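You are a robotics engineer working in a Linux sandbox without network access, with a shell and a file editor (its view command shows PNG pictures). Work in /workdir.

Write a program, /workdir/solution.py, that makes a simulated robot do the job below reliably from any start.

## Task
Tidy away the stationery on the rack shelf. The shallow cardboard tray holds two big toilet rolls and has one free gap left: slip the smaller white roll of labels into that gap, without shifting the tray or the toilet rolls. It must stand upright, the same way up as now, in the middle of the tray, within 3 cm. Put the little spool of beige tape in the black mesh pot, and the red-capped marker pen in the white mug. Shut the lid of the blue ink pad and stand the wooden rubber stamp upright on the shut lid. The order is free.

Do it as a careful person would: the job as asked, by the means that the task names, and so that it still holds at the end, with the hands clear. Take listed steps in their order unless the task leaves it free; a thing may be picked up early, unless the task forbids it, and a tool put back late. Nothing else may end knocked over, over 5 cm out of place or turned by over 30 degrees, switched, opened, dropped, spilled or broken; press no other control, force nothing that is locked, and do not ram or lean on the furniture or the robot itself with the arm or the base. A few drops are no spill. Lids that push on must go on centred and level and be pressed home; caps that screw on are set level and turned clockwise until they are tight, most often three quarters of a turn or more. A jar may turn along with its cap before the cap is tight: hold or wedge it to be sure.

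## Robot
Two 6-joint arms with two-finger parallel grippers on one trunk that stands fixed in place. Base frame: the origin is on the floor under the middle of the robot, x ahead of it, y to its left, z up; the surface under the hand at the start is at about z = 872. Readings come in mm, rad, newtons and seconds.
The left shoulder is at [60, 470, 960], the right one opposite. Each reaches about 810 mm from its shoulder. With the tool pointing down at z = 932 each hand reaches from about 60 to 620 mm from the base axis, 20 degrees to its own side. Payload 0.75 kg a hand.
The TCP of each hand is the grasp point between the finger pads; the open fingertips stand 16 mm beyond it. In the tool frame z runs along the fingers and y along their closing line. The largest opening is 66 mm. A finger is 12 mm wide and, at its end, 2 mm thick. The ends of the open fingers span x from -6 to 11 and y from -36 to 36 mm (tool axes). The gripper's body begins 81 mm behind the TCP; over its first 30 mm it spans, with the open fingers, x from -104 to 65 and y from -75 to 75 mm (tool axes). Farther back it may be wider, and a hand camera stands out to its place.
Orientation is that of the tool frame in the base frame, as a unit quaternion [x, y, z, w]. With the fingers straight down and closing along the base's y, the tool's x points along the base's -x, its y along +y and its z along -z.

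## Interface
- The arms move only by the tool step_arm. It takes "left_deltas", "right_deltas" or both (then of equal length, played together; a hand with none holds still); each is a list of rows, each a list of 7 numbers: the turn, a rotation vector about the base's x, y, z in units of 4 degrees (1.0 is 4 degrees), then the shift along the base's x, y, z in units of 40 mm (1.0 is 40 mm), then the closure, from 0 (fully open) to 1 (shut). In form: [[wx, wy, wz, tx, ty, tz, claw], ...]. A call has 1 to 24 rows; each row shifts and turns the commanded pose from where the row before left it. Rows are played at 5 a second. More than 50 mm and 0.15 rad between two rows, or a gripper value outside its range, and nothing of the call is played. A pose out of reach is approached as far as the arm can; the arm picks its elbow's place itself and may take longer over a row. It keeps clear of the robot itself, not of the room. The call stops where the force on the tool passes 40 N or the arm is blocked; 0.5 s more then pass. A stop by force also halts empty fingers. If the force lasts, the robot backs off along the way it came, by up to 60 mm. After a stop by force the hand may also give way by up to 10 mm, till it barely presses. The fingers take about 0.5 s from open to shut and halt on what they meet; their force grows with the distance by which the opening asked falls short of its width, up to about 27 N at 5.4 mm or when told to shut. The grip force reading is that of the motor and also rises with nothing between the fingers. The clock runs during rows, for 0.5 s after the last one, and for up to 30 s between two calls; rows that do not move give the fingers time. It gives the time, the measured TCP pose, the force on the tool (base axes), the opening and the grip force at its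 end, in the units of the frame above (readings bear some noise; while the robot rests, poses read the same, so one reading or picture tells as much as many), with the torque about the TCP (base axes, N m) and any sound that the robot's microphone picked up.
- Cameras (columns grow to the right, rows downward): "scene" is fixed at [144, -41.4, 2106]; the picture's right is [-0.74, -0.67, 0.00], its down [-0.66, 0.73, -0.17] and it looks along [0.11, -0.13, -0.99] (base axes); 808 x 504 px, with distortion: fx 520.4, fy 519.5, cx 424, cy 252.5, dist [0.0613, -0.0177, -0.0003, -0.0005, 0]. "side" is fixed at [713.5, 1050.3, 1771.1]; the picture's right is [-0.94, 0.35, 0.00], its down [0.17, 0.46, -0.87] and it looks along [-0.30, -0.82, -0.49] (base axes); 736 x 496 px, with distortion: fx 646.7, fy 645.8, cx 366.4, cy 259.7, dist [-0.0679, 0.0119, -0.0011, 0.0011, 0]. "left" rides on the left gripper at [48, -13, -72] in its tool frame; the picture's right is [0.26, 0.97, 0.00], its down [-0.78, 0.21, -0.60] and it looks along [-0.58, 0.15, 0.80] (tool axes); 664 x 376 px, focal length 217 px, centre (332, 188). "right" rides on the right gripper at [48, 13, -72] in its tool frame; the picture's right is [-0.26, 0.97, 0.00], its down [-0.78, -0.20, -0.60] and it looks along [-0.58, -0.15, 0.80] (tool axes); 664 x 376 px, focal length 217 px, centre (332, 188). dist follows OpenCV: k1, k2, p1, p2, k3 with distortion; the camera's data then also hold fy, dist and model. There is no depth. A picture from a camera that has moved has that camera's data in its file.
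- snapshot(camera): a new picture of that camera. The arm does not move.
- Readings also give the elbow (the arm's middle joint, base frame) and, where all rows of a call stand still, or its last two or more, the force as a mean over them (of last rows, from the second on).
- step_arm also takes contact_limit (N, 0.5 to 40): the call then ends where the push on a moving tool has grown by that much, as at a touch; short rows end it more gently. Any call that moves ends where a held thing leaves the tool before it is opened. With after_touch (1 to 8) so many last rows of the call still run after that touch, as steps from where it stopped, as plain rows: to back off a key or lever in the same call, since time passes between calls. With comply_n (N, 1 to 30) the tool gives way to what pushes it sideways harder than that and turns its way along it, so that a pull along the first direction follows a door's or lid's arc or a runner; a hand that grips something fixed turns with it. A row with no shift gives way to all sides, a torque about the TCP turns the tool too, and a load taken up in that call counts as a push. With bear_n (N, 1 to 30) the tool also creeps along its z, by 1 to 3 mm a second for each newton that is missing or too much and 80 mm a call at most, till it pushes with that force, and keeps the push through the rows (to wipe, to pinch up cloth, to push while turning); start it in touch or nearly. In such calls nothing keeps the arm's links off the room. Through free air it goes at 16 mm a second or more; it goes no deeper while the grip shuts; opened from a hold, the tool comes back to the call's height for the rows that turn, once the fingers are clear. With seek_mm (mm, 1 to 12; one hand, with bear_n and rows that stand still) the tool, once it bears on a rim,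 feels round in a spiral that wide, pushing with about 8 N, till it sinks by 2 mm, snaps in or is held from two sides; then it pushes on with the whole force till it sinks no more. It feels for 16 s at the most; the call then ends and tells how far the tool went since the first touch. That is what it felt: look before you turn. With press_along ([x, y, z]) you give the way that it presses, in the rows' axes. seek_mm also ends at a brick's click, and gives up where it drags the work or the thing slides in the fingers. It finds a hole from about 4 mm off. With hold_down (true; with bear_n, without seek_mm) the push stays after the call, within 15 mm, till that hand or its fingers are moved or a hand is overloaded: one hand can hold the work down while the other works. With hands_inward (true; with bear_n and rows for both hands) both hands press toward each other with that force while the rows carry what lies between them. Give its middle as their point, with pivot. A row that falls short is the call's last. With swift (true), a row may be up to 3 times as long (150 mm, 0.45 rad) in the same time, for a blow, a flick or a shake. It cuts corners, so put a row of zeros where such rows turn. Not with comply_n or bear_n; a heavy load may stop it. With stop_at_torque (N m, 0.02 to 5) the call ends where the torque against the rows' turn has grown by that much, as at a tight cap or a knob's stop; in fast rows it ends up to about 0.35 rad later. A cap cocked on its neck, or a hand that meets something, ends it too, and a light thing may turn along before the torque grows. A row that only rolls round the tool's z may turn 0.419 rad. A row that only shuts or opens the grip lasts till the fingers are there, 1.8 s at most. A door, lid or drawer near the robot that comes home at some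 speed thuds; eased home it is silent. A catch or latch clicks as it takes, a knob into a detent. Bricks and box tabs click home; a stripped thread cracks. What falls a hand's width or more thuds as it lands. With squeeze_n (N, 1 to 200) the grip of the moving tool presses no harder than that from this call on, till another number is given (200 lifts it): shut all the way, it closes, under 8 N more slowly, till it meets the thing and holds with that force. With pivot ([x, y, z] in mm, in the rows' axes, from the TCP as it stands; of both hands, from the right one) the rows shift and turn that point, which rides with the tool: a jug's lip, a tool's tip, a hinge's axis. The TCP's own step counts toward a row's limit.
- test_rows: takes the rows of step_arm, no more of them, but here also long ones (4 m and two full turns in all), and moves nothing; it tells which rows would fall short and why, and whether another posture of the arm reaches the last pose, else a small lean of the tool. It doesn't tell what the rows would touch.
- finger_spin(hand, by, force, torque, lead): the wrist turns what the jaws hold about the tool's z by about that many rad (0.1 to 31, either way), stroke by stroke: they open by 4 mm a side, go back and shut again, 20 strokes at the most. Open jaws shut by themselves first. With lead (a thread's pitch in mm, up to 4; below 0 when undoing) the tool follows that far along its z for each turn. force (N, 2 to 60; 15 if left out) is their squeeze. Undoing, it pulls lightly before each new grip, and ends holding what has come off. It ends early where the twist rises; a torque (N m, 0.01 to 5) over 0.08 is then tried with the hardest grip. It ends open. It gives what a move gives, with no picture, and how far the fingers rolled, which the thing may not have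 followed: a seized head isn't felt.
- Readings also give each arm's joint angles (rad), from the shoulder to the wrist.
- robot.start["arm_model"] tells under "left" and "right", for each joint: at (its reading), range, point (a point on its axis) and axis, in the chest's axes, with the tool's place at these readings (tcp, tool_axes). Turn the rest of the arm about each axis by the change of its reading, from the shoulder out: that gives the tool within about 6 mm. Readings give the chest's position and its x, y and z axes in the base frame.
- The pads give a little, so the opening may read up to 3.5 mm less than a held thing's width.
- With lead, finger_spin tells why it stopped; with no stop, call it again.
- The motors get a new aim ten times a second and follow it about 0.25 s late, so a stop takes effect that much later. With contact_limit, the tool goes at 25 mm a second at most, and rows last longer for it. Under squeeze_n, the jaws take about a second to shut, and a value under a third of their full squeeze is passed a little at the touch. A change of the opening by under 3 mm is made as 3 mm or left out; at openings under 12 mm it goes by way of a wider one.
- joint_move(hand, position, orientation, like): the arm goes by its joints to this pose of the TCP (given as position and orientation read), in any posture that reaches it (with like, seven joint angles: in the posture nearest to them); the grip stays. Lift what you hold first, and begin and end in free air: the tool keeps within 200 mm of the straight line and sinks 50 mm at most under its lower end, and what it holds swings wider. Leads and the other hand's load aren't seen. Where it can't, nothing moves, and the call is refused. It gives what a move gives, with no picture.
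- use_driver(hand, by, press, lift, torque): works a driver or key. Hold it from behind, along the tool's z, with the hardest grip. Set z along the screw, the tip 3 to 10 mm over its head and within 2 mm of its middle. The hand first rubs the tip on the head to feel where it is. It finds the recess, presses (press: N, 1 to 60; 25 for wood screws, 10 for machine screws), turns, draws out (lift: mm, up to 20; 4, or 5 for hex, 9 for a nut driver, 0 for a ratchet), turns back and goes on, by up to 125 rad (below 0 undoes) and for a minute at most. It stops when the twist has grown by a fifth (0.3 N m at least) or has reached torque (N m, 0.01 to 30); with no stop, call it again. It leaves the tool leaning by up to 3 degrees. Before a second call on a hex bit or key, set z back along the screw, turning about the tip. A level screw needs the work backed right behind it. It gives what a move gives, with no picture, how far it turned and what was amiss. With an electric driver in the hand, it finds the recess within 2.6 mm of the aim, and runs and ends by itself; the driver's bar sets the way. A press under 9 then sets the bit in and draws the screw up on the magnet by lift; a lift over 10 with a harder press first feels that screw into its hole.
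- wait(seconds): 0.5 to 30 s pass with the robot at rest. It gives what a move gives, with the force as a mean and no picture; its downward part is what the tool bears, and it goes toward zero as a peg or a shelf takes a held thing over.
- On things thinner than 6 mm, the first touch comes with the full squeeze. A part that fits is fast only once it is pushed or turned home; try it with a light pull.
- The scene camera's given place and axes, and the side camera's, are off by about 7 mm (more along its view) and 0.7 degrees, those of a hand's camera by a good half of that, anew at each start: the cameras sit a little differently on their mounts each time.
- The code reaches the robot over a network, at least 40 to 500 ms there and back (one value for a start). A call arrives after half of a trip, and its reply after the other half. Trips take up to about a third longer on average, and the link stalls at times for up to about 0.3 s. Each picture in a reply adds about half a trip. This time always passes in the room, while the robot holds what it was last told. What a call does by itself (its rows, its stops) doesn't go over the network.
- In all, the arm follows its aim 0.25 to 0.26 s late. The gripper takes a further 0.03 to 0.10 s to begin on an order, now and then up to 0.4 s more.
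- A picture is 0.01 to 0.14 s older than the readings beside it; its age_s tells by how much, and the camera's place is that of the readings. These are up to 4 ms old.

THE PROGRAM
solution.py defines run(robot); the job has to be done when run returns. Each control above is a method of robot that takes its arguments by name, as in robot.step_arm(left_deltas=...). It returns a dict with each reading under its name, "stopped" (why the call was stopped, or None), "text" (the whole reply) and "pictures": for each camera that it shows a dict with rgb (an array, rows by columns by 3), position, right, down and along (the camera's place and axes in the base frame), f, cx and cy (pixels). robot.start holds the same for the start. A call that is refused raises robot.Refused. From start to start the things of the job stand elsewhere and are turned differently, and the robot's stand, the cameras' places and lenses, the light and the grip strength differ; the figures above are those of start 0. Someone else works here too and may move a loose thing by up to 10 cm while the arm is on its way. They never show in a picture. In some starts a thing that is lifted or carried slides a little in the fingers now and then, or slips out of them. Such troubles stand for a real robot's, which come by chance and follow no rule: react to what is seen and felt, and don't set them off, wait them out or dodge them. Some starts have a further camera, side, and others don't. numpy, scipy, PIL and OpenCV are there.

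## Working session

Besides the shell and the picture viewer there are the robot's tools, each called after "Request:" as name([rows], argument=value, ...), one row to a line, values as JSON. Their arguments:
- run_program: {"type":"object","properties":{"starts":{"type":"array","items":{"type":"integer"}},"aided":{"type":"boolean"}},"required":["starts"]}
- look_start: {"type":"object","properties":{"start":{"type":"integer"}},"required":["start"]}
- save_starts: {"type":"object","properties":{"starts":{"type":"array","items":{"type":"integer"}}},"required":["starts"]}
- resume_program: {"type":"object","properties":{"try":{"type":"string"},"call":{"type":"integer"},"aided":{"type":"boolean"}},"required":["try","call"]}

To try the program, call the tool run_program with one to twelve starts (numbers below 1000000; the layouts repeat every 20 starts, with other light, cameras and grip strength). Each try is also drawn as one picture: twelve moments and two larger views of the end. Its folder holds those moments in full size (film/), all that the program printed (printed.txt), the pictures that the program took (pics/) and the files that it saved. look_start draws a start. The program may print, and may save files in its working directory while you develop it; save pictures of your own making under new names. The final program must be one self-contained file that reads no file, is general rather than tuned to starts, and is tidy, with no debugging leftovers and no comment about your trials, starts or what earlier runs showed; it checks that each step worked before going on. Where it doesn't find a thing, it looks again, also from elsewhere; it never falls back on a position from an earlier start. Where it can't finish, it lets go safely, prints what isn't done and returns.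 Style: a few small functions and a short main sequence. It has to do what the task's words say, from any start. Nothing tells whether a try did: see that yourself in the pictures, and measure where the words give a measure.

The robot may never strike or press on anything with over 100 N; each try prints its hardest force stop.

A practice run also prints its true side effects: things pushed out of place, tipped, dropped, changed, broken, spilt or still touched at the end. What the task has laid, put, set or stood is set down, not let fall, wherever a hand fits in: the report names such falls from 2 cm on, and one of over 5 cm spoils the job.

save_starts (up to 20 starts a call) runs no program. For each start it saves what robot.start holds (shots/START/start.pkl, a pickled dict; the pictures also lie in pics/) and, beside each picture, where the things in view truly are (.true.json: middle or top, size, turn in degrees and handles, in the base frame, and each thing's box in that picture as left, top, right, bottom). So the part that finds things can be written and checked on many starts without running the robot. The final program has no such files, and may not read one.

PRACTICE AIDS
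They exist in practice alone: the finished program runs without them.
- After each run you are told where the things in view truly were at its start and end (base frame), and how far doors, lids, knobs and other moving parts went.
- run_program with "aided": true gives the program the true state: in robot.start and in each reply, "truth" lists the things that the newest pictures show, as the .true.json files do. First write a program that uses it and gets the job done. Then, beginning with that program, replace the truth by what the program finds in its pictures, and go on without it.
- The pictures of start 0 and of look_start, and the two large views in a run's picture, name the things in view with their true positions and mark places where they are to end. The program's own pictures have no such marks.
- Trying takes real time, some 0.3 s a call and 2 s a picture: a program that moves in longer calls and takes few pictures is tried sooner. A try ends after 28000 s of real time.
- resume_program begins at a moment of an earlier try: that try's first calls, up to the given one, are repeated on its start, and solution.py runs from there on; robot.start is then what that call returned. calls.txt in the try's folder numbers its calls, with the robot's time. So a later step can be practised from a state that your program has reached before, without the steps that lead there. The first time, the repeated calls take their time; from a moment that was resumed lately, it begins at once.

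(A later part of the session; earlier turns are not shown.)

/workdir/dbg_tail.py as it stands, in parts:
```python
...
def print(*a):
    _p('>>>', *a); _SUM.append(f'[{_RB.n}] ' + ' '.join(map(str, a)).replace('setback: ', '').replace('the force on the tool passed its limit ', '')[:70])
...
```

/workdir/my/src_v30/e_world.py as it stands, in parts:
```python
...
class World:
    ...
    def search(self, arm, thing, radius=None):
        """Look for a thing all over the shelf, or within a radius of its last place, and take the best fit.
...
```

Request:
run_program(starts=[220,221,222,223,224,225,226,227,228,229])

```text
start 220: the program ran to its end; ended at 750 s after 314 calls; force stops 0; side effects: none; picture: runs/040_start220/film.png
truly, at the start (base frame, mm): label roll middle [287.0, -283.0, 898.0], turned -60.0 degrees; delivery tray top [448.0, -250.0, 876.0], turned -90.0 degrees; tape roll on its spool middle [309.0, -152.0, 893.0], turned 136.0 degrees; pen pot middle [549.0, -18.0, 921.0], turned -17.0 degrees; marker pen middle [361.0, -442.0, 881.0], turned -179.0 degrees; mug middle [416.0, -587.0, 919.0], turned -111.0 degrees; ink pad lid middle [334.0, 104.0, 916.0], turned to 100.2 degrees (shut 0.0, open 180.0); rubber stamp middle [279.0, -6.0, 911.0], turned 152.0 degrees; ink pad middle [383.0, 101.0, 879.0], turned 87.0 degrees; toilet roll middle [448.0, -160.0, 925.0], turned -90.0 degrees; toilet roll middle [448.0, -340.0, 925.0], turned -90.0 degrees; cardboard tray middle [448.0, -250.0, 887.0], turned -90.0 degrees; family pad pack middle [597.0, 285.0, 924.0], turned -93.0 degrees
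truly, at the end (base frame, mm): label roll middle [427.0, -249.0, 902.0], turned 103.0 degrees; delivery tray top [448.0, -250.0, 876.0], turned -90.0 degrees; tape roll on its spool middle [558.0, -16.0, 897.0], turned -125.0 degrees; pen pot middle [549.0, -18.0, 921.0], turned -17.0 degrees; marker pen middle [421.0, -571.0, 946.0], turned -60.0 degrees; mug middle [416.0, -587.0, 919.0], turned -111.0 degrees; ink pad lid middle [404.0, 107.0, 887.0], turned to -0.0 degrees (shut 0.0, open 180.0); rubber stamp middle [407.0, 108.0, 928.0], turned 101.0 degrees; ink pad middle [404.0, 107.0, 879.0], turned 101.0 degrees; toilet roll middle [448.0, -340.0, 925.0], turned -90.0 degrees; cardboard tray middle [448.0, -250.0, 887.0], turned -90.0 degrees; toilet roll middle [448.0, -160.0, 925.0], turned -90.0 degrees; family pad pack middle [597.0, 285.0, 924.0], turned -93.0 degrees
truly, parts that move: ink pad lid turns from 0 (shut) to 180 (open) degrees: 100.2 at the start, -0 to 180 on the way, -0 at the end; bench scale tare button slides from 0 (shut) to 2 (open) mm: -0 at the start, -0 to -0 on the way, -0 at the end; scanner power switch turns from -10 (shut) to 10 (open) degrees: -10 at the start, -10 to -10 on the way, -10 at the end
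[112] the ink pad is not to be seen; [314] all done | real 1301

start 221: the program ran to its end; ended at 662 s after 251 calls; force stops 0; side effects: none; picture: runs/040_start221/film.png
truly, at the start (base frame, mm): label roll middle [266.0, -322.0, 898.0], turned -175.0 degrees; delivery tray top [470.0, -282.0, 876.0], turned -90.0 degrees; tape roll on its spool middle [341.0, -112.0, 893.0], turned 55.0 degrees; pen pot middle [537.0, -21.0, 921.0], turned -53.0 degrees; marker pen middle [387.0, -517.0, 881.0], turned -22.0 degrees; mug middle [569.0, -531.0, 919.0], turned -52.0 degrees; ink pad lid middle [346.0, 79.0, 916.0], turned to 100.2 degrees (shut 0.0, open 180.0); rubber stamp middle [426.0, -100.0, 911.0], turned 9.0 degrees; ink pad middle [367.0, 123.0, 879.0], turned 154.0 degrees; toilet roll middle [470.0, -192.0, 925.0], turned -90.0 degrees; toilet roll middle [470.0, -372.0, 925.0], turned -90.0 degrees; cardboard tray middle [470.0, -282.0, 887.0], turned -90.0 degrees; family pad pack middle [619.0, 253.0, 924.0], turned -93.0 degrees
truly, at the end (base frame, mm): label roll middle [455.0, -283.0, 902.0], turned -150.0 degrees; delivery tray top [470.0, -282.0, 876.0], turned -90.0 degrees; tape roll on its spool middle [545.0, -18.0, 897.0], turned 47.0 degrees; pen pot middle [537.0, -21.0, 921.0], turned -53.0 degrees; marker pen middle [565.0, -506.0, 946.0], turned 49.0 degrees; mug middle [569.0, -531.0, 919.0], turned -52.0 degrees; ink pad lid middle [367.0, 123.0, 887.0], turned to -0.0 degrees (shut 0.0, open 180.0); rubber stamp middle [367.0, 124.0, 928.0], turned 103.0 degrees; ink pad middle [367.0, 123.0, 879.0], turned 154.0 degrees; toilet roll middle [470.0, -372.0, 925.0], turned -90.0 degrees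; cardboard tray middle [470.0, -282.0, 887.0], turned -90.0 degrees; toilet roll middle [470.0, -192.0, 925.0], turned -90.0 degrees
truly, parts that move: ink pad lid turns from 0 (shut) to 180 (open) degrees: 100.2 at the start, -0 to 100.2 on the way, -0 at the end; bench scale tare button slides from 0 (shut) to 2 (open) mm: -0 at the start, -0 to -0 on the way, -0 at the end; scanner power switch turns from -10 (shut) to 10 (open) degrees: -10 at the start, -10 to -10 on the way, -10 at the end
[39] the label roll has slipped out of the fingers; [39] the label roll has to be taken again; [251] all done | real 1205

start 222: the program ran to its end; ended at 581 s after 236 calls; force stops 0; side effects: none; picture: runs/040_start222/film.png
truly, at the start (base frame, mm): label roll middle [288.0, -322.0, 898.0], turned 84.0 degrees; delivery tray top [470.0, -296.0, 876.0], turned -90.0 degrees; tape roll on its spool middle [268.0, -213.0, 893.0], turned 137.0 degrees; pen pot middle [552.0, -27.0, 921.0], turned -157.0 degrees; marker pen middle [274.0, -516.0, 881.0], turned 87.0 degrees; mug middle [458.0, -516.0, 919.0], turned 174.0 degrees; ink pad lid middle [364.0, 80.0, 916.0], turned to 100.2 degrees (shut 0.0, open 180.0); rubber stamp middle [379.0, -5.0, 911.0], turned 173.0 degrees; ink pad middle [388.0, 122.0, 879.0], turned 150.0 degrees; toilet roll middle [470.0, -206.0, 925.0], turned -90.0 degrees; toilet roll middle [470.0, -386.0, 925.0], turned -90.0 degrees; cardboard tray middle [470.0, -296.0, 887.0], turned -90.0 degrees; day pad pack middle [660.0, -296.0, 914.0], turned -87.0 degrees; long pad pack middle [659.0, -152.0, 913.0], turned -92.0 degrees
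truly, at the end (base frame, mm): label roll middle [450.0, -297.0, 902.0], turned -125.0 degrees; delivery tray top [470.0, -296.0, 876.0], turned -90.0 degrees; tape roll on its spool middle [561.0, -28.0, 897.0], turned 22.0 degrees; pen pot middle [552.0, -27.0, 921.0], turned -157.0 degrees; marker pen middle [474.0, -517.0, 946.0], turned 52.0 degrees; mug middle [458.0, -516.0, 919.0], turned 174.0 degrees; ink pad lid middle [389.0, 121.0, 887.0], turned to -0.0 degrees (shut 0.0, open 180.0); rubber stamp middle [391.0, 119.0, 928.0], turned 149.0 degrees; ink pad middle [389.0, 121.0, 879.0], turned 150.0 degrees; toilet roll middle [470.0, -386.0, 925.0], turned -90.0 degrees; cardboard tray middle [470.0, -296.0, 887.0], turned -90.0 degrees; toilet roll middle [470.0, -206.0, 925.0], turned -90.0 degrees
truly, parts that move: ink pad lid turns from 0 (shut) to 180 (open) degrees: 100.2 at the start, -0 to 100.2 on the way, -0 at the end; bench scale tare button slides from 0 (shut) to 2 (open) mm: -0 at the start, -0 to -0 on the way, -0 at the end; scanner power switch turns from -10 (shut) to 10 (open) degrees: -10 at the start, -10 to -10 on the way, -10 at the end; soap pump slides from 0 (shut) to 13 (open) mm: -0 at the start, -0 to -0 on the way, -0 at the end; green flask flip lid turns from 0 (shut) to 125 (open) degrees: 0.6 at the start, 0.6 to 0.6 on the way, 0.6 at the end; green flask lock ring turns from 0 (shut) to 120 (open) degrees: 0 at the start, 0 to 0 on the way, 0 at the end
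[29] the label roll has moved; [236] all done | real 1090

start 223: the program ran to its end; ended at 506 s after 225 calls; force stops 0; side effects: none; picture: runs/040_start223/film.png
truly, at the start (base frame, mm): label roll middle [284.0, -342.0, 898.0], turned 8.0 degrees; delivery tray top [470.0, -306.0, 876.0], turned -90.0 degrees; tape roll on its spool middle [270.0, -183.0, 893.0], turned -169.0 degrees; pen pot middle [546.0, -46.0, 921.0], turned 151.0 degrees; marker pen middle [293.0, -632.0, 881.0], turned 53.0 degrees; mug middle [556.0, -637.0, 919.0], turned -67.0 degrees; ink pad lid middle [423.0, 112.0, 916.0], turned to 100.2 degrees (shut 0.0, open 180.0); rubber stamp middle [271.0, -89.0, 911.0], turned -5.0 degrees; ink pad middle [376.0, 124.0, 879.0], turned -105.0 degrees; toilet roll middle [470.0, -216.0, 925.0], turned -90.0 degrees; toilet roll middle [470.0, -396.0, 925.0], turned -90.0 degrees; cardboard tray middle [470.0, -306.0, 887.0], turned -90.0 degrees; day pad pack middle [660.0, -306.0, 914.0], turned -87.0 degrees
truly, at the end (base frame, mm): label roll middle [454.0, -306.0, 902.0], turned 106.0 degrees; delivery tray top [470.0, -306.0, 876.0], turned -90.0 degrees; tape roll on its spool middle [539.0, -41.0, 896.0], turned -173.0 degrees; pen pot middle [546.0, -46.0, 921.0], turned 151.0 degrees; marker pen middle [550.0, -621.0, 946.0], turned -98.0 degrees; mug middle [556.0, -637.0, 919.0], turned -67.0 degrees; ink pad lid middle [376.0, 124.0, 887.0], turned to -0.0 degrees (shut 0.0, open 180.0); rubber stamp middle [377.0, 124.0, 928.0], turned 73.0 degrees; ink pad middle [376.0, 124.0, 879.0], turned -105.0 degrees; toilet roll middle [470.0, -396.0, 925.0], turned -90.0 degrees; cardboard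 tray middle [470.0, -306.0, 887.0], turned -90.0 degrees; toilet roll middle [470.0, -216.0, 925.0], turned -90.0 degrees
truly, parts that move: ink pad lid turns from 0 (shut) to 180 (open) degrees: 100.2 at the start, -0 to 100.2 on the way, -0 at the end; bench scale tare button slides from 0 (shut) to 2 (open) mm: -0 at the start, -0 to -0 on the way, -0 at the end; soap pump slides from 0 (shut) to 13 (open) mm: -0 at the start, -0 to -0 on the way, -0 at the end; green flask flip lid turns from 0 (shut) to 125 (open) degrees: 0.6 at the start, 0.6 to 0.6 on the way, 0.6 at the end; black flask flip lid turns from 0 (shut) to 125 (open) degrees: 0.5 at the start, 0.5 to 0.5 on the way, 0.5 at the end; green flask lock ring turns from 0 (shut) to 120 (open) degrees: 0 at the start, 0 to 0 on the way, 0 at the end; black flask lock ring turns from 0 (shut) to 120 (open) degrees: 0 at the start, 0 to 0 on the way, 0 at the end; scanner power switch turns from -10 (shut) to 10 (open) degrees: -10 at the start, -10 to -10 on the way, -10 at the end
[26] the label roll has moved; [225] all done | real 1099

start 224: the program ran to its end; ended at 504 s after 209 calls; force stops 0; side effects: none; picture: runs/040_start224/film.png
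truly, at the start (base frame, mm): label roll middle [282.0, -330.0, 898.0], turned -145.0 degrees; delivery tray top [473.0, -306.0, 876.0], turned -91.0 degrees; tape roll on its spool middle [292.0, -196.0, 893.0], turned 164.0 degrees; pen pot middle [556.0, -24.0, 921.0], turned 170.0 degrees; marker pen middle [399.0, -560.0, 881.0], turned 138.0 degrees; mug middle [560.0, -551.0, 919.0], turned -36.0 degrees; ink pad lid middle [390.0, 105.0, 916.0], turned to 100.2 degrees (shut 0.0, open 180.0); rubber stamp middle [392.0, -70.0, 911.0], turned 170.0 degrees; ink pad middle [428.0, 74.0, 879.0], turned 50.0 degrees; toilet roll middle [474.0, -216.0, 925.0], turned -91.0 degrees; toilet roll middle [472.0, -396.0, 925.0], turned -91.0 degrees; cardboard tray middle [473.0, -306.0, 887.0], turned -91.0 degrees
truly, at the end (base frame, mm): label roll middle [457.0, -307.0, 902.0], turned -136.0 degrees; tape roll on its spool middle [553.0, -15.0, 897.0], turned -95.0 degrees; pen pot middle [556.0, -24.0, 921.0], turned 170.0 degrees; marker pen middle [547.0, -538.0, 946.0], turned 44.0 degrees; mug middle [560.0, -551.0, 919.0], turned -36.0 degrees; ink pad lid middle [428.0, 74.0, 887.0], turned to -0.0 degrees (shut 0.0, open 180.0); rubber stamp middle [429.0, 74.0, 928.0], turned -130.0 degrees; ink pad middle [428.0, 74.0, 879.0], turned 51.0 degrees; toilet roll middle [472.0, -396.0, 925.0], turned -91.0 degrees; cardboard tray middle [473.0, -306.0, 887.0], turned -91.0 degrees; toilet roll middle [474.0, -216.0, 925.0], turned -91.0 degrees
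truly, parts that move: ink pad lid turns from 0 (shut) to 180 (open) degrees: 100.2 at the start, -0 to 100.2 on the way, -0 at the end; bench scale tare button slides from 0 (shut) to 2 (open) mm: -0 at the start, -0 to -0 on the way, -0 at the end; soap pump slides from 0 (shut) to 13 (open) mm: -0 at the start, -0 to -0 on the way, -0 at the end; scanner power switch turns from -10 (shut) to 10 (open) degrees: -10 at the start, -10 to -10 on the way, -10 at the end
[209] all done | real 1047

start 225: the program ran to its end; ended at 553 s after 228 calls; force stops 0; side effects: none; picture: runs/040_start225/film.png
truly, at the start (base frame, mm): label roll middle [320.0, -336.0, 898.0], turned -107.0 degrees; delivery tray top [470.0, -289.0, 876.0], turned -90.0 degrees; tape roll on its spool middle [326.0, -239.0, 893.0], turned -180.0 degrees; pen pot middle [562.0, -16.0, 921.0], turned 169.0 degrees; marker pen middle [338.0, -511.0, 881.0], turned -5.0 degrees; mug middle [534.0, -562.0, 919.0], turned -22.0 degrees; ink pad lid middle [383.0, 26.0, 916.0], turned to 100.2 degrees (shut 0.0, open 180.0); rubber stamp middle [285.0, -150.0, 911.0], turned -88.0 degrees; ink pad middle [364.0, 71.0, 879.0], turned -158.0 degrees; toilet roll middle [470.0, -199.0, 925.0], turned -90.0 degrees; toilet roll middle [470.0, -379.0, 925.0], turned -90.0 degrees; cardboard tray middle [470.0, -289.0, 887.0], turned -90.0 degrees; day pad pack middle [660.0, -290.0, 914.0], turned -87.0 degrees
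truly, at the end (base frame, mm): label roll middle [455.0, -288.0, 902.0], turned 168.0 degrees; tape roll on its spool middle [558.0, -23.0, 896.0], turned 134.0 degrees; pen pot middle [561.0, -17.0, 921.0], turned 170.0 degrees; marker pen middle [516.0, -553.0, 946.0], turned 35.0 degrees; mug middle [534.0, -562.0, 919.0], turned -22.0 degrees; ink pad lid middle [364.0, 73.0, 887.0], turned to -0.0 degrees (shut 0.0, open 180.0); rubber stamp middle [366.0, 76.0, 928.0], turned -87.0 degrees; ink pad middle [364.0, 73.0, 879.0], turned -158.0 degrees; toilet roll middle [470.0, -379.0, 925.0], turned -90.0 degrees; cardboard tray middle [470.0, -289.0, 887.0], turned -90.0 degrees; toilet roll middle [470.0, -199.0, 925.0], turned -90.0 degrees
truly, parts that move: ink pad lid turns from 0 (shut) to 180 (open) degrees: 100.2 at the start, -0 to 100.2 on the way, -0 at the end; bench scale tare button slides from 0 (shut) to 2 (open) mm: -0 at the start, -0 to -0 on the way, -0 at the end; scanner power switch turns from -10 (shut) to 10 (open) degrees: -10 at the start, -10 to -10 on the way, -10 at the end
[228] all done | real 1051

start 226: the program ran to its end; ended at 491 s after 212 calls; force stops 0; side effects: none; picture: runs/040_start226/film.png
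truly, at the start (base frame, mm): label roll middle [340.0, -343.0, 898.0], turned 94.0 degrees; delivery tray top [470.0, -314.0, 876.0], turned -90.0 degrees; tape roll on its spool middle [274.0, -203.0, 893.0], turned 37.0 degrees; pen pot middle [540.0, -62.0, 921.0], turned -112.0 degrees; marker pen middle [405.0, -551.0, 881.0], turned -83.0 degrees; mug middle [497.0, -558.0, 919.0], turned 109.0 degrees; ink pad lid middle [358.0, 71.0, 916.0], turned to 100.2 degrees (shut 0.0, open 180.0); rubber stamp middle [303.0, -54.0, 911.0], turned 4.0 degrees; ink pad middle [367.0, 23.0, 879.0], turned 11.0 degrees; toilet roll middle [470.0, -404.0, 925.0], turned -90.0 degrees; toilet roll middle [470.0, -224.0, 925.0], turned -90.0 degrees; cardboard tray middle [470.0, -314.0, 887.0], turned -90.0 degrees; day pad pack middle [660.0, -315.0, 914.0], turned -87.0 degrees
truly, at the end (base frame, mm): label roll middle [454.0, -313.0, 902.0], turned 108.0 degrees; delivery tray top [470.0, -314.0, 876.0], turned -90.0 degrees; tape roll on its spool middle [532.0, -63.0, 896.0], turned -86.0 degrees; pen pot middle [540.0, -62.0, 921.0], turned -112.0 degrees; marker pen middle [501.0, -573.0, 946.0], turned 43.0 degrees; mug middle [497.0, -558.0, 919.0], turned 109.0 degrees; ink pad lid middle [367.0, 23.0, 887.0], turned to -0.0 degrees (shut 0.0, open 180.0); rubber stamp middle [370.0, 25.0, 928.0], turned 13.0 degrees; ink pad middle [367.0, 23.0, 879.0], turned 11.0 degrees; toilet roll middle [470.0, -404.0, 925.0], turned -90.0 degrees; cardboard tray middle [470.0, -314.0, 887.0], turned -90.0 degrees; toilet roll middle [470.0, -224.0, 925.0], turned -90.0 degrees
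truly, parts that move: ink pad lid turns from 0 (shut) to 180 (open) degrees: 100.2 at the start, -0 to 100.2 on the way, -0 at the end; bench scale tare button slides from 0 (shut) to 2 (open) mm: -0 at the start, -0 to -0 on the way, -0 at the end; scanner power switch turns from -10 (shut) to 10 (open) degrees: -10 at the start, -10 to -10 on the way, -10 at the end
[212] all done | real 966

start 227: the program ran to its end; ended at 472 s after 207 calls; force stops 0; side effects: none; picture: runs/040_start227/film.png
truly, at the start (base frame, mm): label roll middle [273.0, -349.0, 898.0], turned 161.0 degrees; delivery tray top [470.0, -320.0, 876.0], turned -90.0 degrees; tape roll on its spool middle [265.0, -257.0, 893.0], turned 32.0 degrees; pen pot middle [541.0, -103.0, 921.0], turned -80.0 degrees; marker pen middle [359.0, -388.0, 881.0], turned -94.0 degrees; mug middle [452.0, -538.0, 919.0], turned -176.0 degrees; ink pad lid middle [490.0, 91.0, 916.0], turned to 100.2 degrees (shut 0.0, open 180.0); rubber stamp middle [397.0, -76.0, 911.0], turned 51.0 degrees; ink pad middle [460.0, 52.0, 879.0], turned -37.0 degrees; toilet roll middle [470.0, -230.0, 925.0], turned -90.0 degrees; toilet roll middle [470.0, -410.0, 925.0], turned -90.0 degrees; cardboard tray middle [470.0, -320.0, 887.0], turned -90.0 degrees; day pad pack middle [660.0, -320.0, 914.0], turned -87.0 degrees; long pad pack middle [659.0, -177.0, 913.0], turned -92.0 degrees
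truly, at the end (base frame, mm): label roll middle [454.0, -320.0, 902.0], turned -83.0 degrees; tape roll on its spool middle [534.0, -106.0, 896.0], turned 16.0 degrees; pen pot middle [541.0, -103.0, 921.0], turned -80.0 degrees; marker pen middle [472.0, -539.0, 946.0], turned 12.0 degrees; mug middle [452.0, -538.0, 919.0], turned -176.0 degrees; ink pad lid middle [459.0, 52.0, 887.0], turned to -0.0 degrees (shut 0.0, open 180.0); rubber stamp middle [460.0, 52.0, 928.0], turned 123.0 degrees; ink pad middle [459.0, 52.0, 879.0], turned -37.0 degrees; toilet roll middle [470.0, -410.0, 925.0], turned -90.0 degrees; cardboard tray middle [470.0, -320.0, 887.0], turned -90.0 degrees; toilet roll middle [470.0, -230.0, 925.0], turned -90.0 degrees
truly, parts that move: ink pad lid turns from 0 (shut) to 180 (open) degrees: 100.2 at the start, -0 to 100.2 on the way, -0 at the end; bench scale tare button slides from 0 (shut) to 2 (open) mm: -0 at the start, -0 to -0 on the way, -0 at the end; scanner power switch turns from -10 (shut) to 10 (open) degrees: -10 at the start, -10 to -10 on the way, -10 at the end
[207] all done | real 1003

start 228: the program ran to its end; ended at 498 s after 223 calls; force stops 0; side effects: none; picture: runs/040_start228/film.png
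truly, at the start (base frame, mm): label roll middle [299.0, -302.0, 898.0], turned 140.0 degrees; delivery tray top [470.0, -280.0, 876.0], turned -90.0 degrees; tape roll on its spool middle [275.0, -158.0, 893.0], turned 0.0 degrees; pen pot middle [533.0, -31.0, 921.0], turned -104.0 degrees; marker pen middle [313.0, -517.0, 881.0], turned -25.0 degrees; mug middle [516.0, -576.0, 919.0], turned -149.0 degrees; ink pad lid middle [346.0, 115.0, 916.0], turned to 100.2 degrees (shut 0.0, open 180.0); rubber stamp middle [350.0, -85.0, 911.0], turned -79.0 degrees; ink pad middle [309.0, 147.0, 879.0], turned -131.0 degrees; toilet roll middle [470.0, -370.0, 925.0], turned -90.0 degrees; toilet roll middle [470.0, -190.0, 925.0], turned -90.0 degrees; cardboard tray middle [470.0, -280.0, 887.0], turned -90.0 degrees; day pad pack middle [660.0, -281.0, 914.0], turned -87.0 degrees; family pad pack middle [619.0, 255.0, 924.0], turned -93.0 degrees
truly, at the end (base frame, mm): label roll middle [450.0, -279.0, 902.0], turned -46.0 degrees; tape roll on its spool middle [539.0, -38.0, 896.0], turned 105.0 degrees; pen pot middle [533.0, -31.0, 921.0], turned -104.0 degrees; marker pen middle [530.0, -567.0, 946.0], turned 28.0 degrees; mug middle [516.0, -576.0, 919.0], turned -149.0 degrees; ink pad lid middle [309.0, 148.0, 887.0], turned to -0.0 degrees (shut 0.0, open 180.0); rubber stamp middle [311.0, 150.0, 928.0], turned 50.0 degrees; ink pad middle [309.0, 148.0, 879.0], turned -131.0 degrees; toilet roll middle [470.0, -370.0, 925.0], turned -90.0 degrees; cardboard tray middle [470.0, -280.0, 887.0], turned -90.0 degrees; toilet roll middle [470.0, -190.0, 925.0], turned -90.0 degrees
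truly, parts that move: ink pad lid turns from 0 (shut) to 180 (open) degrees: 100.2 at the start, -0 to 100.2 on the way, -0 at the end; bench scale tare button slides from 0 (shut) to 2 (open) mm: -0 at the start, -0 to -0 on the way, -0 at the end; soap pump slides from 0 (shut) to 13 (open) mm: -0 at the start, -0 to -0 on the way, -0 at the end; scanner power switch turns from -10 (shut) to 10 (open) degrees: -10 at the start, -10 to -10 on the way, -10 at the end
[223] all done | real 1048

start 229: the program ran to its end; ended at 613 s after 259 calls; force stops 0; side effects: none; picture: runs/040_start229/film.png
truly, at the start (base frame, mm): label roll middle [351.0, -288.0, 898.0], turned 152.0 degrees; delivery tray top [488.0, -250.0, 876.0], turned -90.0 degrees; tape roll on its spool middle [292.0, -182.0, 893.0], turned -174.0 degrees; pen pot middle [536.0, -17.0, 921.0], turned -125.0 degrees; marker pen middle [312.0, -447.0, 881.0], turned -171.0 degrees; mug middle [475.0, -497.0, 919.0], turned 29.0 degrees; ink pad lid middle [379.0, -1.0, 916.0], turned to 100.2 degrees (shut 0.0, open 180.0); rubber stamp middle [244.0, 1.0, 911.0], turned -93.0 degrees; ink pad middle [355.0, 42.0, 879.0], turned -151.0 degrees; toilet roll middle [488.0, -340.0, 925.0], turned -90.0 degrees; toilet roll middle [488.0, -160.0, 925.0], turned -90.0 degrees; cardboard tray middle [488.0, -250.0, 887.0], turned -90.0 degrees; day pad pack middle [678.0, -251.0, 914.0], turned -87.0 degrees
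truly, at the end (base frame, mm): label roll middle [470.0, -249.0, 902.0], turned -45.0 degrees; delivery tray top [488.0, -250.0, 876.0], turned -90.0 degrees; tape roll on its spool middle [542.0, -24.0, 896.0], turned -53.0 degrees; pen pot middle [536.0, -17.0, 921.0], turned -125.0 degrees; marker pen middle [462.0, -503.0, 946.0], turned 58.0 degrees; mug middle [475.0, -497.0, 919.0], turned 29.0 degrees; ink pad lid middle [350.0, 48.0, 887.0], turned to -0.0 degrees (shut 0.0, open 180.0); rubber stamp middle [350.0, 48.0, 928.0], turned -173.0 degrees; ink pad middle [350.0, 48.0, 879.0], turned -173.0 degrees; toilet roll middle [488.0, -340.0, 925.0], turned -90.0 degrees; cardboard tray middle [488.0, -250.0, 887.0], turned -90.0 degrees; toilet roll middle [488.0, -160.0, 925.0], turned -90.0 degrees
truly, parts that move: ink pad lid turns from 0 (shut) to 180 (open) degrees: 100.2 at the start, -0 to 180 on the way, -0 at the end; soap pump slides from 0 (shut) to 13 (open) mm: -0 at the start, -0 to -0 on the way, -0 at the end; bench scale tare button slides from 0 (shut) to 2 (open) mm: -0 at the start, -0 to -0 on the way, -0 at the end
[107] the ink pad is not to be seen; [259] all done | real 1169
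```

```bash
cd /workdir && export OMP_NUM_THREADS=1; cat lb.py; python lb.py 040; sed -n '/== label/,/== tape/p' runs/040_start221/dbg.txt | cut -c1-140 | head -40
```

```text
from at import *
import glob,sys
R=[]
for run in sorted(glob.glob('runs/02[349]_*')+glob.glob('runs/033_*')+[f for p in sys.argv[1:] for f in glob.glob(f'runs/{p}_*')]):
    run=run[5:]; g=None; first=None; done=0
    for n,w,arm,T in looks(run,lambda l:l['n']<110):
        if arm.load is w.labels:
            g=arm.grasp(); tool=arm.pose(); tray=w.pose(w.tray); done=0
            first=first if first is not None else g
        elif g is not None and not w.labels.missing:
            done+=1
            if done==3:
                p=(np.linalg.inv(w.pose(w.tray))@w.pose(w.labels))[:3,3]
                if abs(p[1])<40:
                    inward=-(tool[:3,:3]@g[:3,:3].T@np.r_[g[:2,3],0]); inward=tray[:3,:3].T@inward/np.linalg.norm(inward)
                    tip=ns['placed'](g,[(5.3,0,16)])[0]; lat=(g[:3,:3].T@-tip)[0]
                    R.append((run[2:3]+run[-3:],52-ns['placed'](first,[(5.3,0,16)])[0][2],52-tip[2],lat,p[1]-17,inward[1]))
                    break
                g=first=None
R.sort(key=lambda r:r[2])
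print('run depth0 depth lateral dy inward')
print(' | '.join('%s %.1f %.1f %.1f %.0f %.1f'%r for r in R))
run depth0 depth lateral dy inward
3219 7.0 3.3 -0.8 10 1.0 | 9209 11.9 7.3 -0.9 1 1.0 | 0223 10.6 7.6 0.2 -0 -0.9 | 0226 10.1 8.4 -0.0 0 -0.9 | 0229 11.0 8.5 -0.6 2 1.0 | 3102 12.1 8.5 -1.0 1 1.0 | 3216 12.7 8.8 0.7 -0 -0.9 | 0228 11.2 9.0 -1.2 4 1.0 | 0220 10.2 9.9 -1.9 4 1.0 | 3115 13.1 10.1 -0.4 1 1.0 | 3119 10.8 10.8 -1.7 0 1.0 | 0225 10.1 10.9 -1.2 -2 -0.8 | 0227 11.3 11.4 -1.7 0 -0.9 | 9200 12.2 11.5 -1.3 7 1.0 | 0224 11.4 11.5 -1.5 -0 -0.9 | 3104 11.4 11.6 -1.6 -1 -0.8 | 4110 11.6 11.8 -1.3 -0 -0.8 | 4111 11.7 11.9 -1.3 1 -0.9 | 3101 11.6 11.9 -2.3 0 1.0 | 9206 12.0 11.9 -0.2 0 -1.0 | 4105 11.7 12.0 -1.5 0 -0.8 | 9208 11.8 12.0 -1.4 1 1.0 | 9201 12.1 12.1 -1.8 -0 -0.9 | 9202 12.0 12.1 -1.8 3 1.0 | 9204 11.9 12.2 -1.5 -1 -0.9 | 0221 12.2 12.2 -1.9 -6 -0.0 | 4113 12.4 12.3 -1.7 4 1.0 | 3116 12.1 12.3 -1.5 -1 -0.8 | 9203 12.2 12.5 -1.5 -3 -0.9 | 9207 12.5 12.5 -1.4 1 -1.0 | 0222 11.9 12.6 -1.5 3 1.0 | 4112 12.0 12.6 -1.6 -4 -0.8 | 3118 12.8 12.6 -2.1 -2 -1.0 | 4108 12.5 12.7 -1.5 -2 -0.9 | 4107 12.7 12.8 -1.2 -2 -1.0 | 4100 12.6 12.8 -1.1 -2 -0.8 | 4109 12.6 12.9 -1.3 5 1.0 | 4106 12.8 12.9 -1.3 -4 -0.9 | 4114 12.6 12.9 -1.7 -0 -0.9 | 3117 12.8 13.1 -1.4 -1 -0.8 | 9205 12.5 13.1 -1.6 -5 -0.8 | 3103 12.9 13.3 -1.7 2 1.0 | 3100 13.3 13.6 -1.5 -4 -0.8
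== label roll: right tool z [  -0.    0. -100.] q [  39.  -12.  129.    1.   62. -129.] (6s)
[27] r3 [ 262. -301.  990.] w66 1s: labe .60/1.0 tape .80/1.0
   [28] grip 38 -> 38.1
[30] r3 [ 265. -300.  956.] w38 1s: labe .57/.8 tape .75/.6
   [31] settle x1 err [ 0.1 -1.2 -0. ] F[-1.  1.  7.]
   [33] settle x1 err [0.4 0.7 0. ] F[0. 2. 6.]
[34] r3 [ 266. -299.  930.] w38 6s: 
   [35] grip 0 -> 24.1
[37] r3 [ 266. -299.  943.] w24 1s: labe .42/.7 tape .73/.5
   [39] t=102.7 heard: thud | stopped in row 8 (right hand): the held thing left the tool; the commanded pose is now the measured one
>>> setback: the label roll has slipped out of the fingers
>>> setback: the label roll has to be taken again
   [40] grip 12.0 -> 12.0
   [41] grip 66.0 -> 66.1
[43] r3 [ 459. -388. 1080.] w66 38s: toil .81/1.0 toil .72/.4 mug .62/1.0 mesh .48/.4
[45] r3 [ 464. -211. 1076.] w66 45s: toil .81/.7 mesh .70/1.0 tape .82/.7 stam .71/.3 labe .81/1.0
[47] r3 [ 453. -234. 1161.] w66 18s: toil .80/.8 mesh .71/1.0 tape .86/1.0 stam .67/.5 !labe .05/1.0
[49] r3 [ 440. -274. 1161.] w66 22s: toil .81/.5 toil .81/.8 ink  .66/.3@100 mesh .73/1.0 stam .80/.6 !labe .14/1.0
[51] r3 [ 439. -292. 1117.] w66 38s: toil .82/.9 toil .82/.7 mug .50/.6 mark .75/.6 stam .75/.7
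[53] r3 [ 520. -141. 1114.] w66 30s: mesh .65/.6
[55] r3 [ 422.  -89. 1118.] w66 50s: toil .81/.4 toil .80/.9 mesh .69/1.0 stam .60/.8
[57] r3 [ 278. -280. 1120.] w66 55s: toil .81/.6 toil .68/1.0 mesh .50/.3 tape .76/.3 mark .74/1.0 labe .76/1.0
[59] r3 [ 294. -322. 1044.] w66 3s: toil .75/.8 toil .68/.5 ink  .81/1.0@100 labe .61/1.0 mesh .42/.7 tape .84/1.0 stam .82/.8
[61] r3 [ 304. -284. 1041.] w66 3s: toil .74/.8 toil .74/.4 ink  .81/1.0@100 labe .69/1.0 mesh .42/.7 tape .86/1.0 stam .80/.8
      plan 32.2 [0.19]
      plan 29.2 [-1.39]
== label roll: right tool z [   0.    0. -100.] q [ 39.  -6. 123.   1.  62.  -2.] (8s)
[64] r3 [ 288. -282.  989.] w66 3s: toil .49/.9 labe .71/1.0 tape .79/.5 mark .52/.3 stam .81/.8
   [65] grip 38 -> 38.1
[67] r3 [ 288. -284.  956.] w38 1s: labe .68/.9 stam .79/.6
   [68] settle x1 err [-0.   0.2 -0.1] F[ 1. -1.  6.]
   [70] settle x1 err [ 0.1 -0.  -0.4] F[-0.  1.  7.]
[71] r3 [ 288. -283.  929.] w38 1s: labe .52/.8 stam .77/.5
   [72] grip 0 -> 24.1
[74] r3 [ 288. -283.  943.] w24 1s: labe .58/.6
[77] r3 [ 455. -445. 1075.] w24 2s: toil .75/.7 mug .31/.3 mark .68/.5
      plan 31.6 [-1.39]
   [80] settle x1 err [-0.2  0.1 -1.9] F[16.  8.  4.]
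[81] r3 [ 399. -277. 1043.] w24 2s: labe .53/.6 toil .75/.4 ink  .75/.5@100 stam .79/.5
   [82] settle x1 err [-0.7 -0.1 -0. ] F[1. 0. 5.]
```

```bash
cd /workdir && for f in runs/0{10,11,12,13,14,15,16,17,23,24,29,33,40}_*/dbg.txt; do python - "$f" <<'E'
import sys,re,os,pickle
f=sys.argv[1]
if os.path.exists(f):
    g=None
    for l in open(f):
        m=re.search(r'\[(\d+)\] grip 0 -> (\S+)',l)
        if m: g=int(m[1]),m[2]
        m=re.search(r'\[(\d+)\] t=(\S+).*row (\d+).*left the tool',l)
        if m and g:
            try:
                st,L=pickle.load(open(f[:-7]+'log.pkl','rb')); r0=L[g[0]-1][2]; r=L[int(m[1])-1][2]; side='left' if 'left_deltas' in L[int(m[1])-1][1] else 'right'
                import numpy as np
                print(f[5:-8],'w',g[1],'calls after grip',int(m[1])-g[0],'row',m[3],'dt',round(r['time']-r0['time'],1),'moved',np.round(np.array(r[side+'_position'])-r0[side+'_position']))
            except Exception as e: print(f,e)
E
done; for s in 210 211 219; do grep -h -i slip runs/030_start$s/printed.txt | tr '\n' ';'; done
```

```text
010_start2 w 24.1 calls after grip 3 row 7 dt 4.6 moved [  0.  -0. 127.]
010_start8 w 5.7 calls after grip 16 row 4 dt 32.2 moved [227. 159. 155.]
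015_start8 w 15.5 calls after grip 3 row 5 dt 4.3 moved [ -2.   1. 103.]
024_start100 w 18.9 calls after grip 3 row 6 dt 5.5 moved [  0.  -5. 109.]
029_start207 w 18.3 calls after grip 3 row 5 dt 5.0 moved [-1. -2. 96.]
033_start219 w 24.6 calls after grip 15 row 5 dt 22.3 moved [182.  45.  20.]
040_start221 w 24.1 calls after grip 4 row 8 dt 8.0 moved [ 41.   5. 138.]
setback: the marker pen has slipped out of the fingers;setback: the label roll has slipped out of the fingers;setback: the marker pen has slipped out of the fingers;setback: the label roll has slipped out of the fingers;
```

```bash
cd /workdir && ls my/mode.py 2>/dev/null; cat build.sh; ./build.sh && wc -l solution.py && awk 'length>120' solution.py | wc -l && python -m pyflakes solution.py 2>&1 | head; cp solution.py my/final_v30.py
```

```text
#!/bin/bash
# build.sh -> final solution.py ; build.sh dbg -> with the development tail
cd /workdir
cat src/[a-z]*.py > solution.py
[ "$1" = dbg ] && cat dbg_tail.py >> solution.py
python -m py_compile solution.py && wc -l solution.py
1377 solution.py
1377 solution.py
0
python3.13: No module named pyflakes
```

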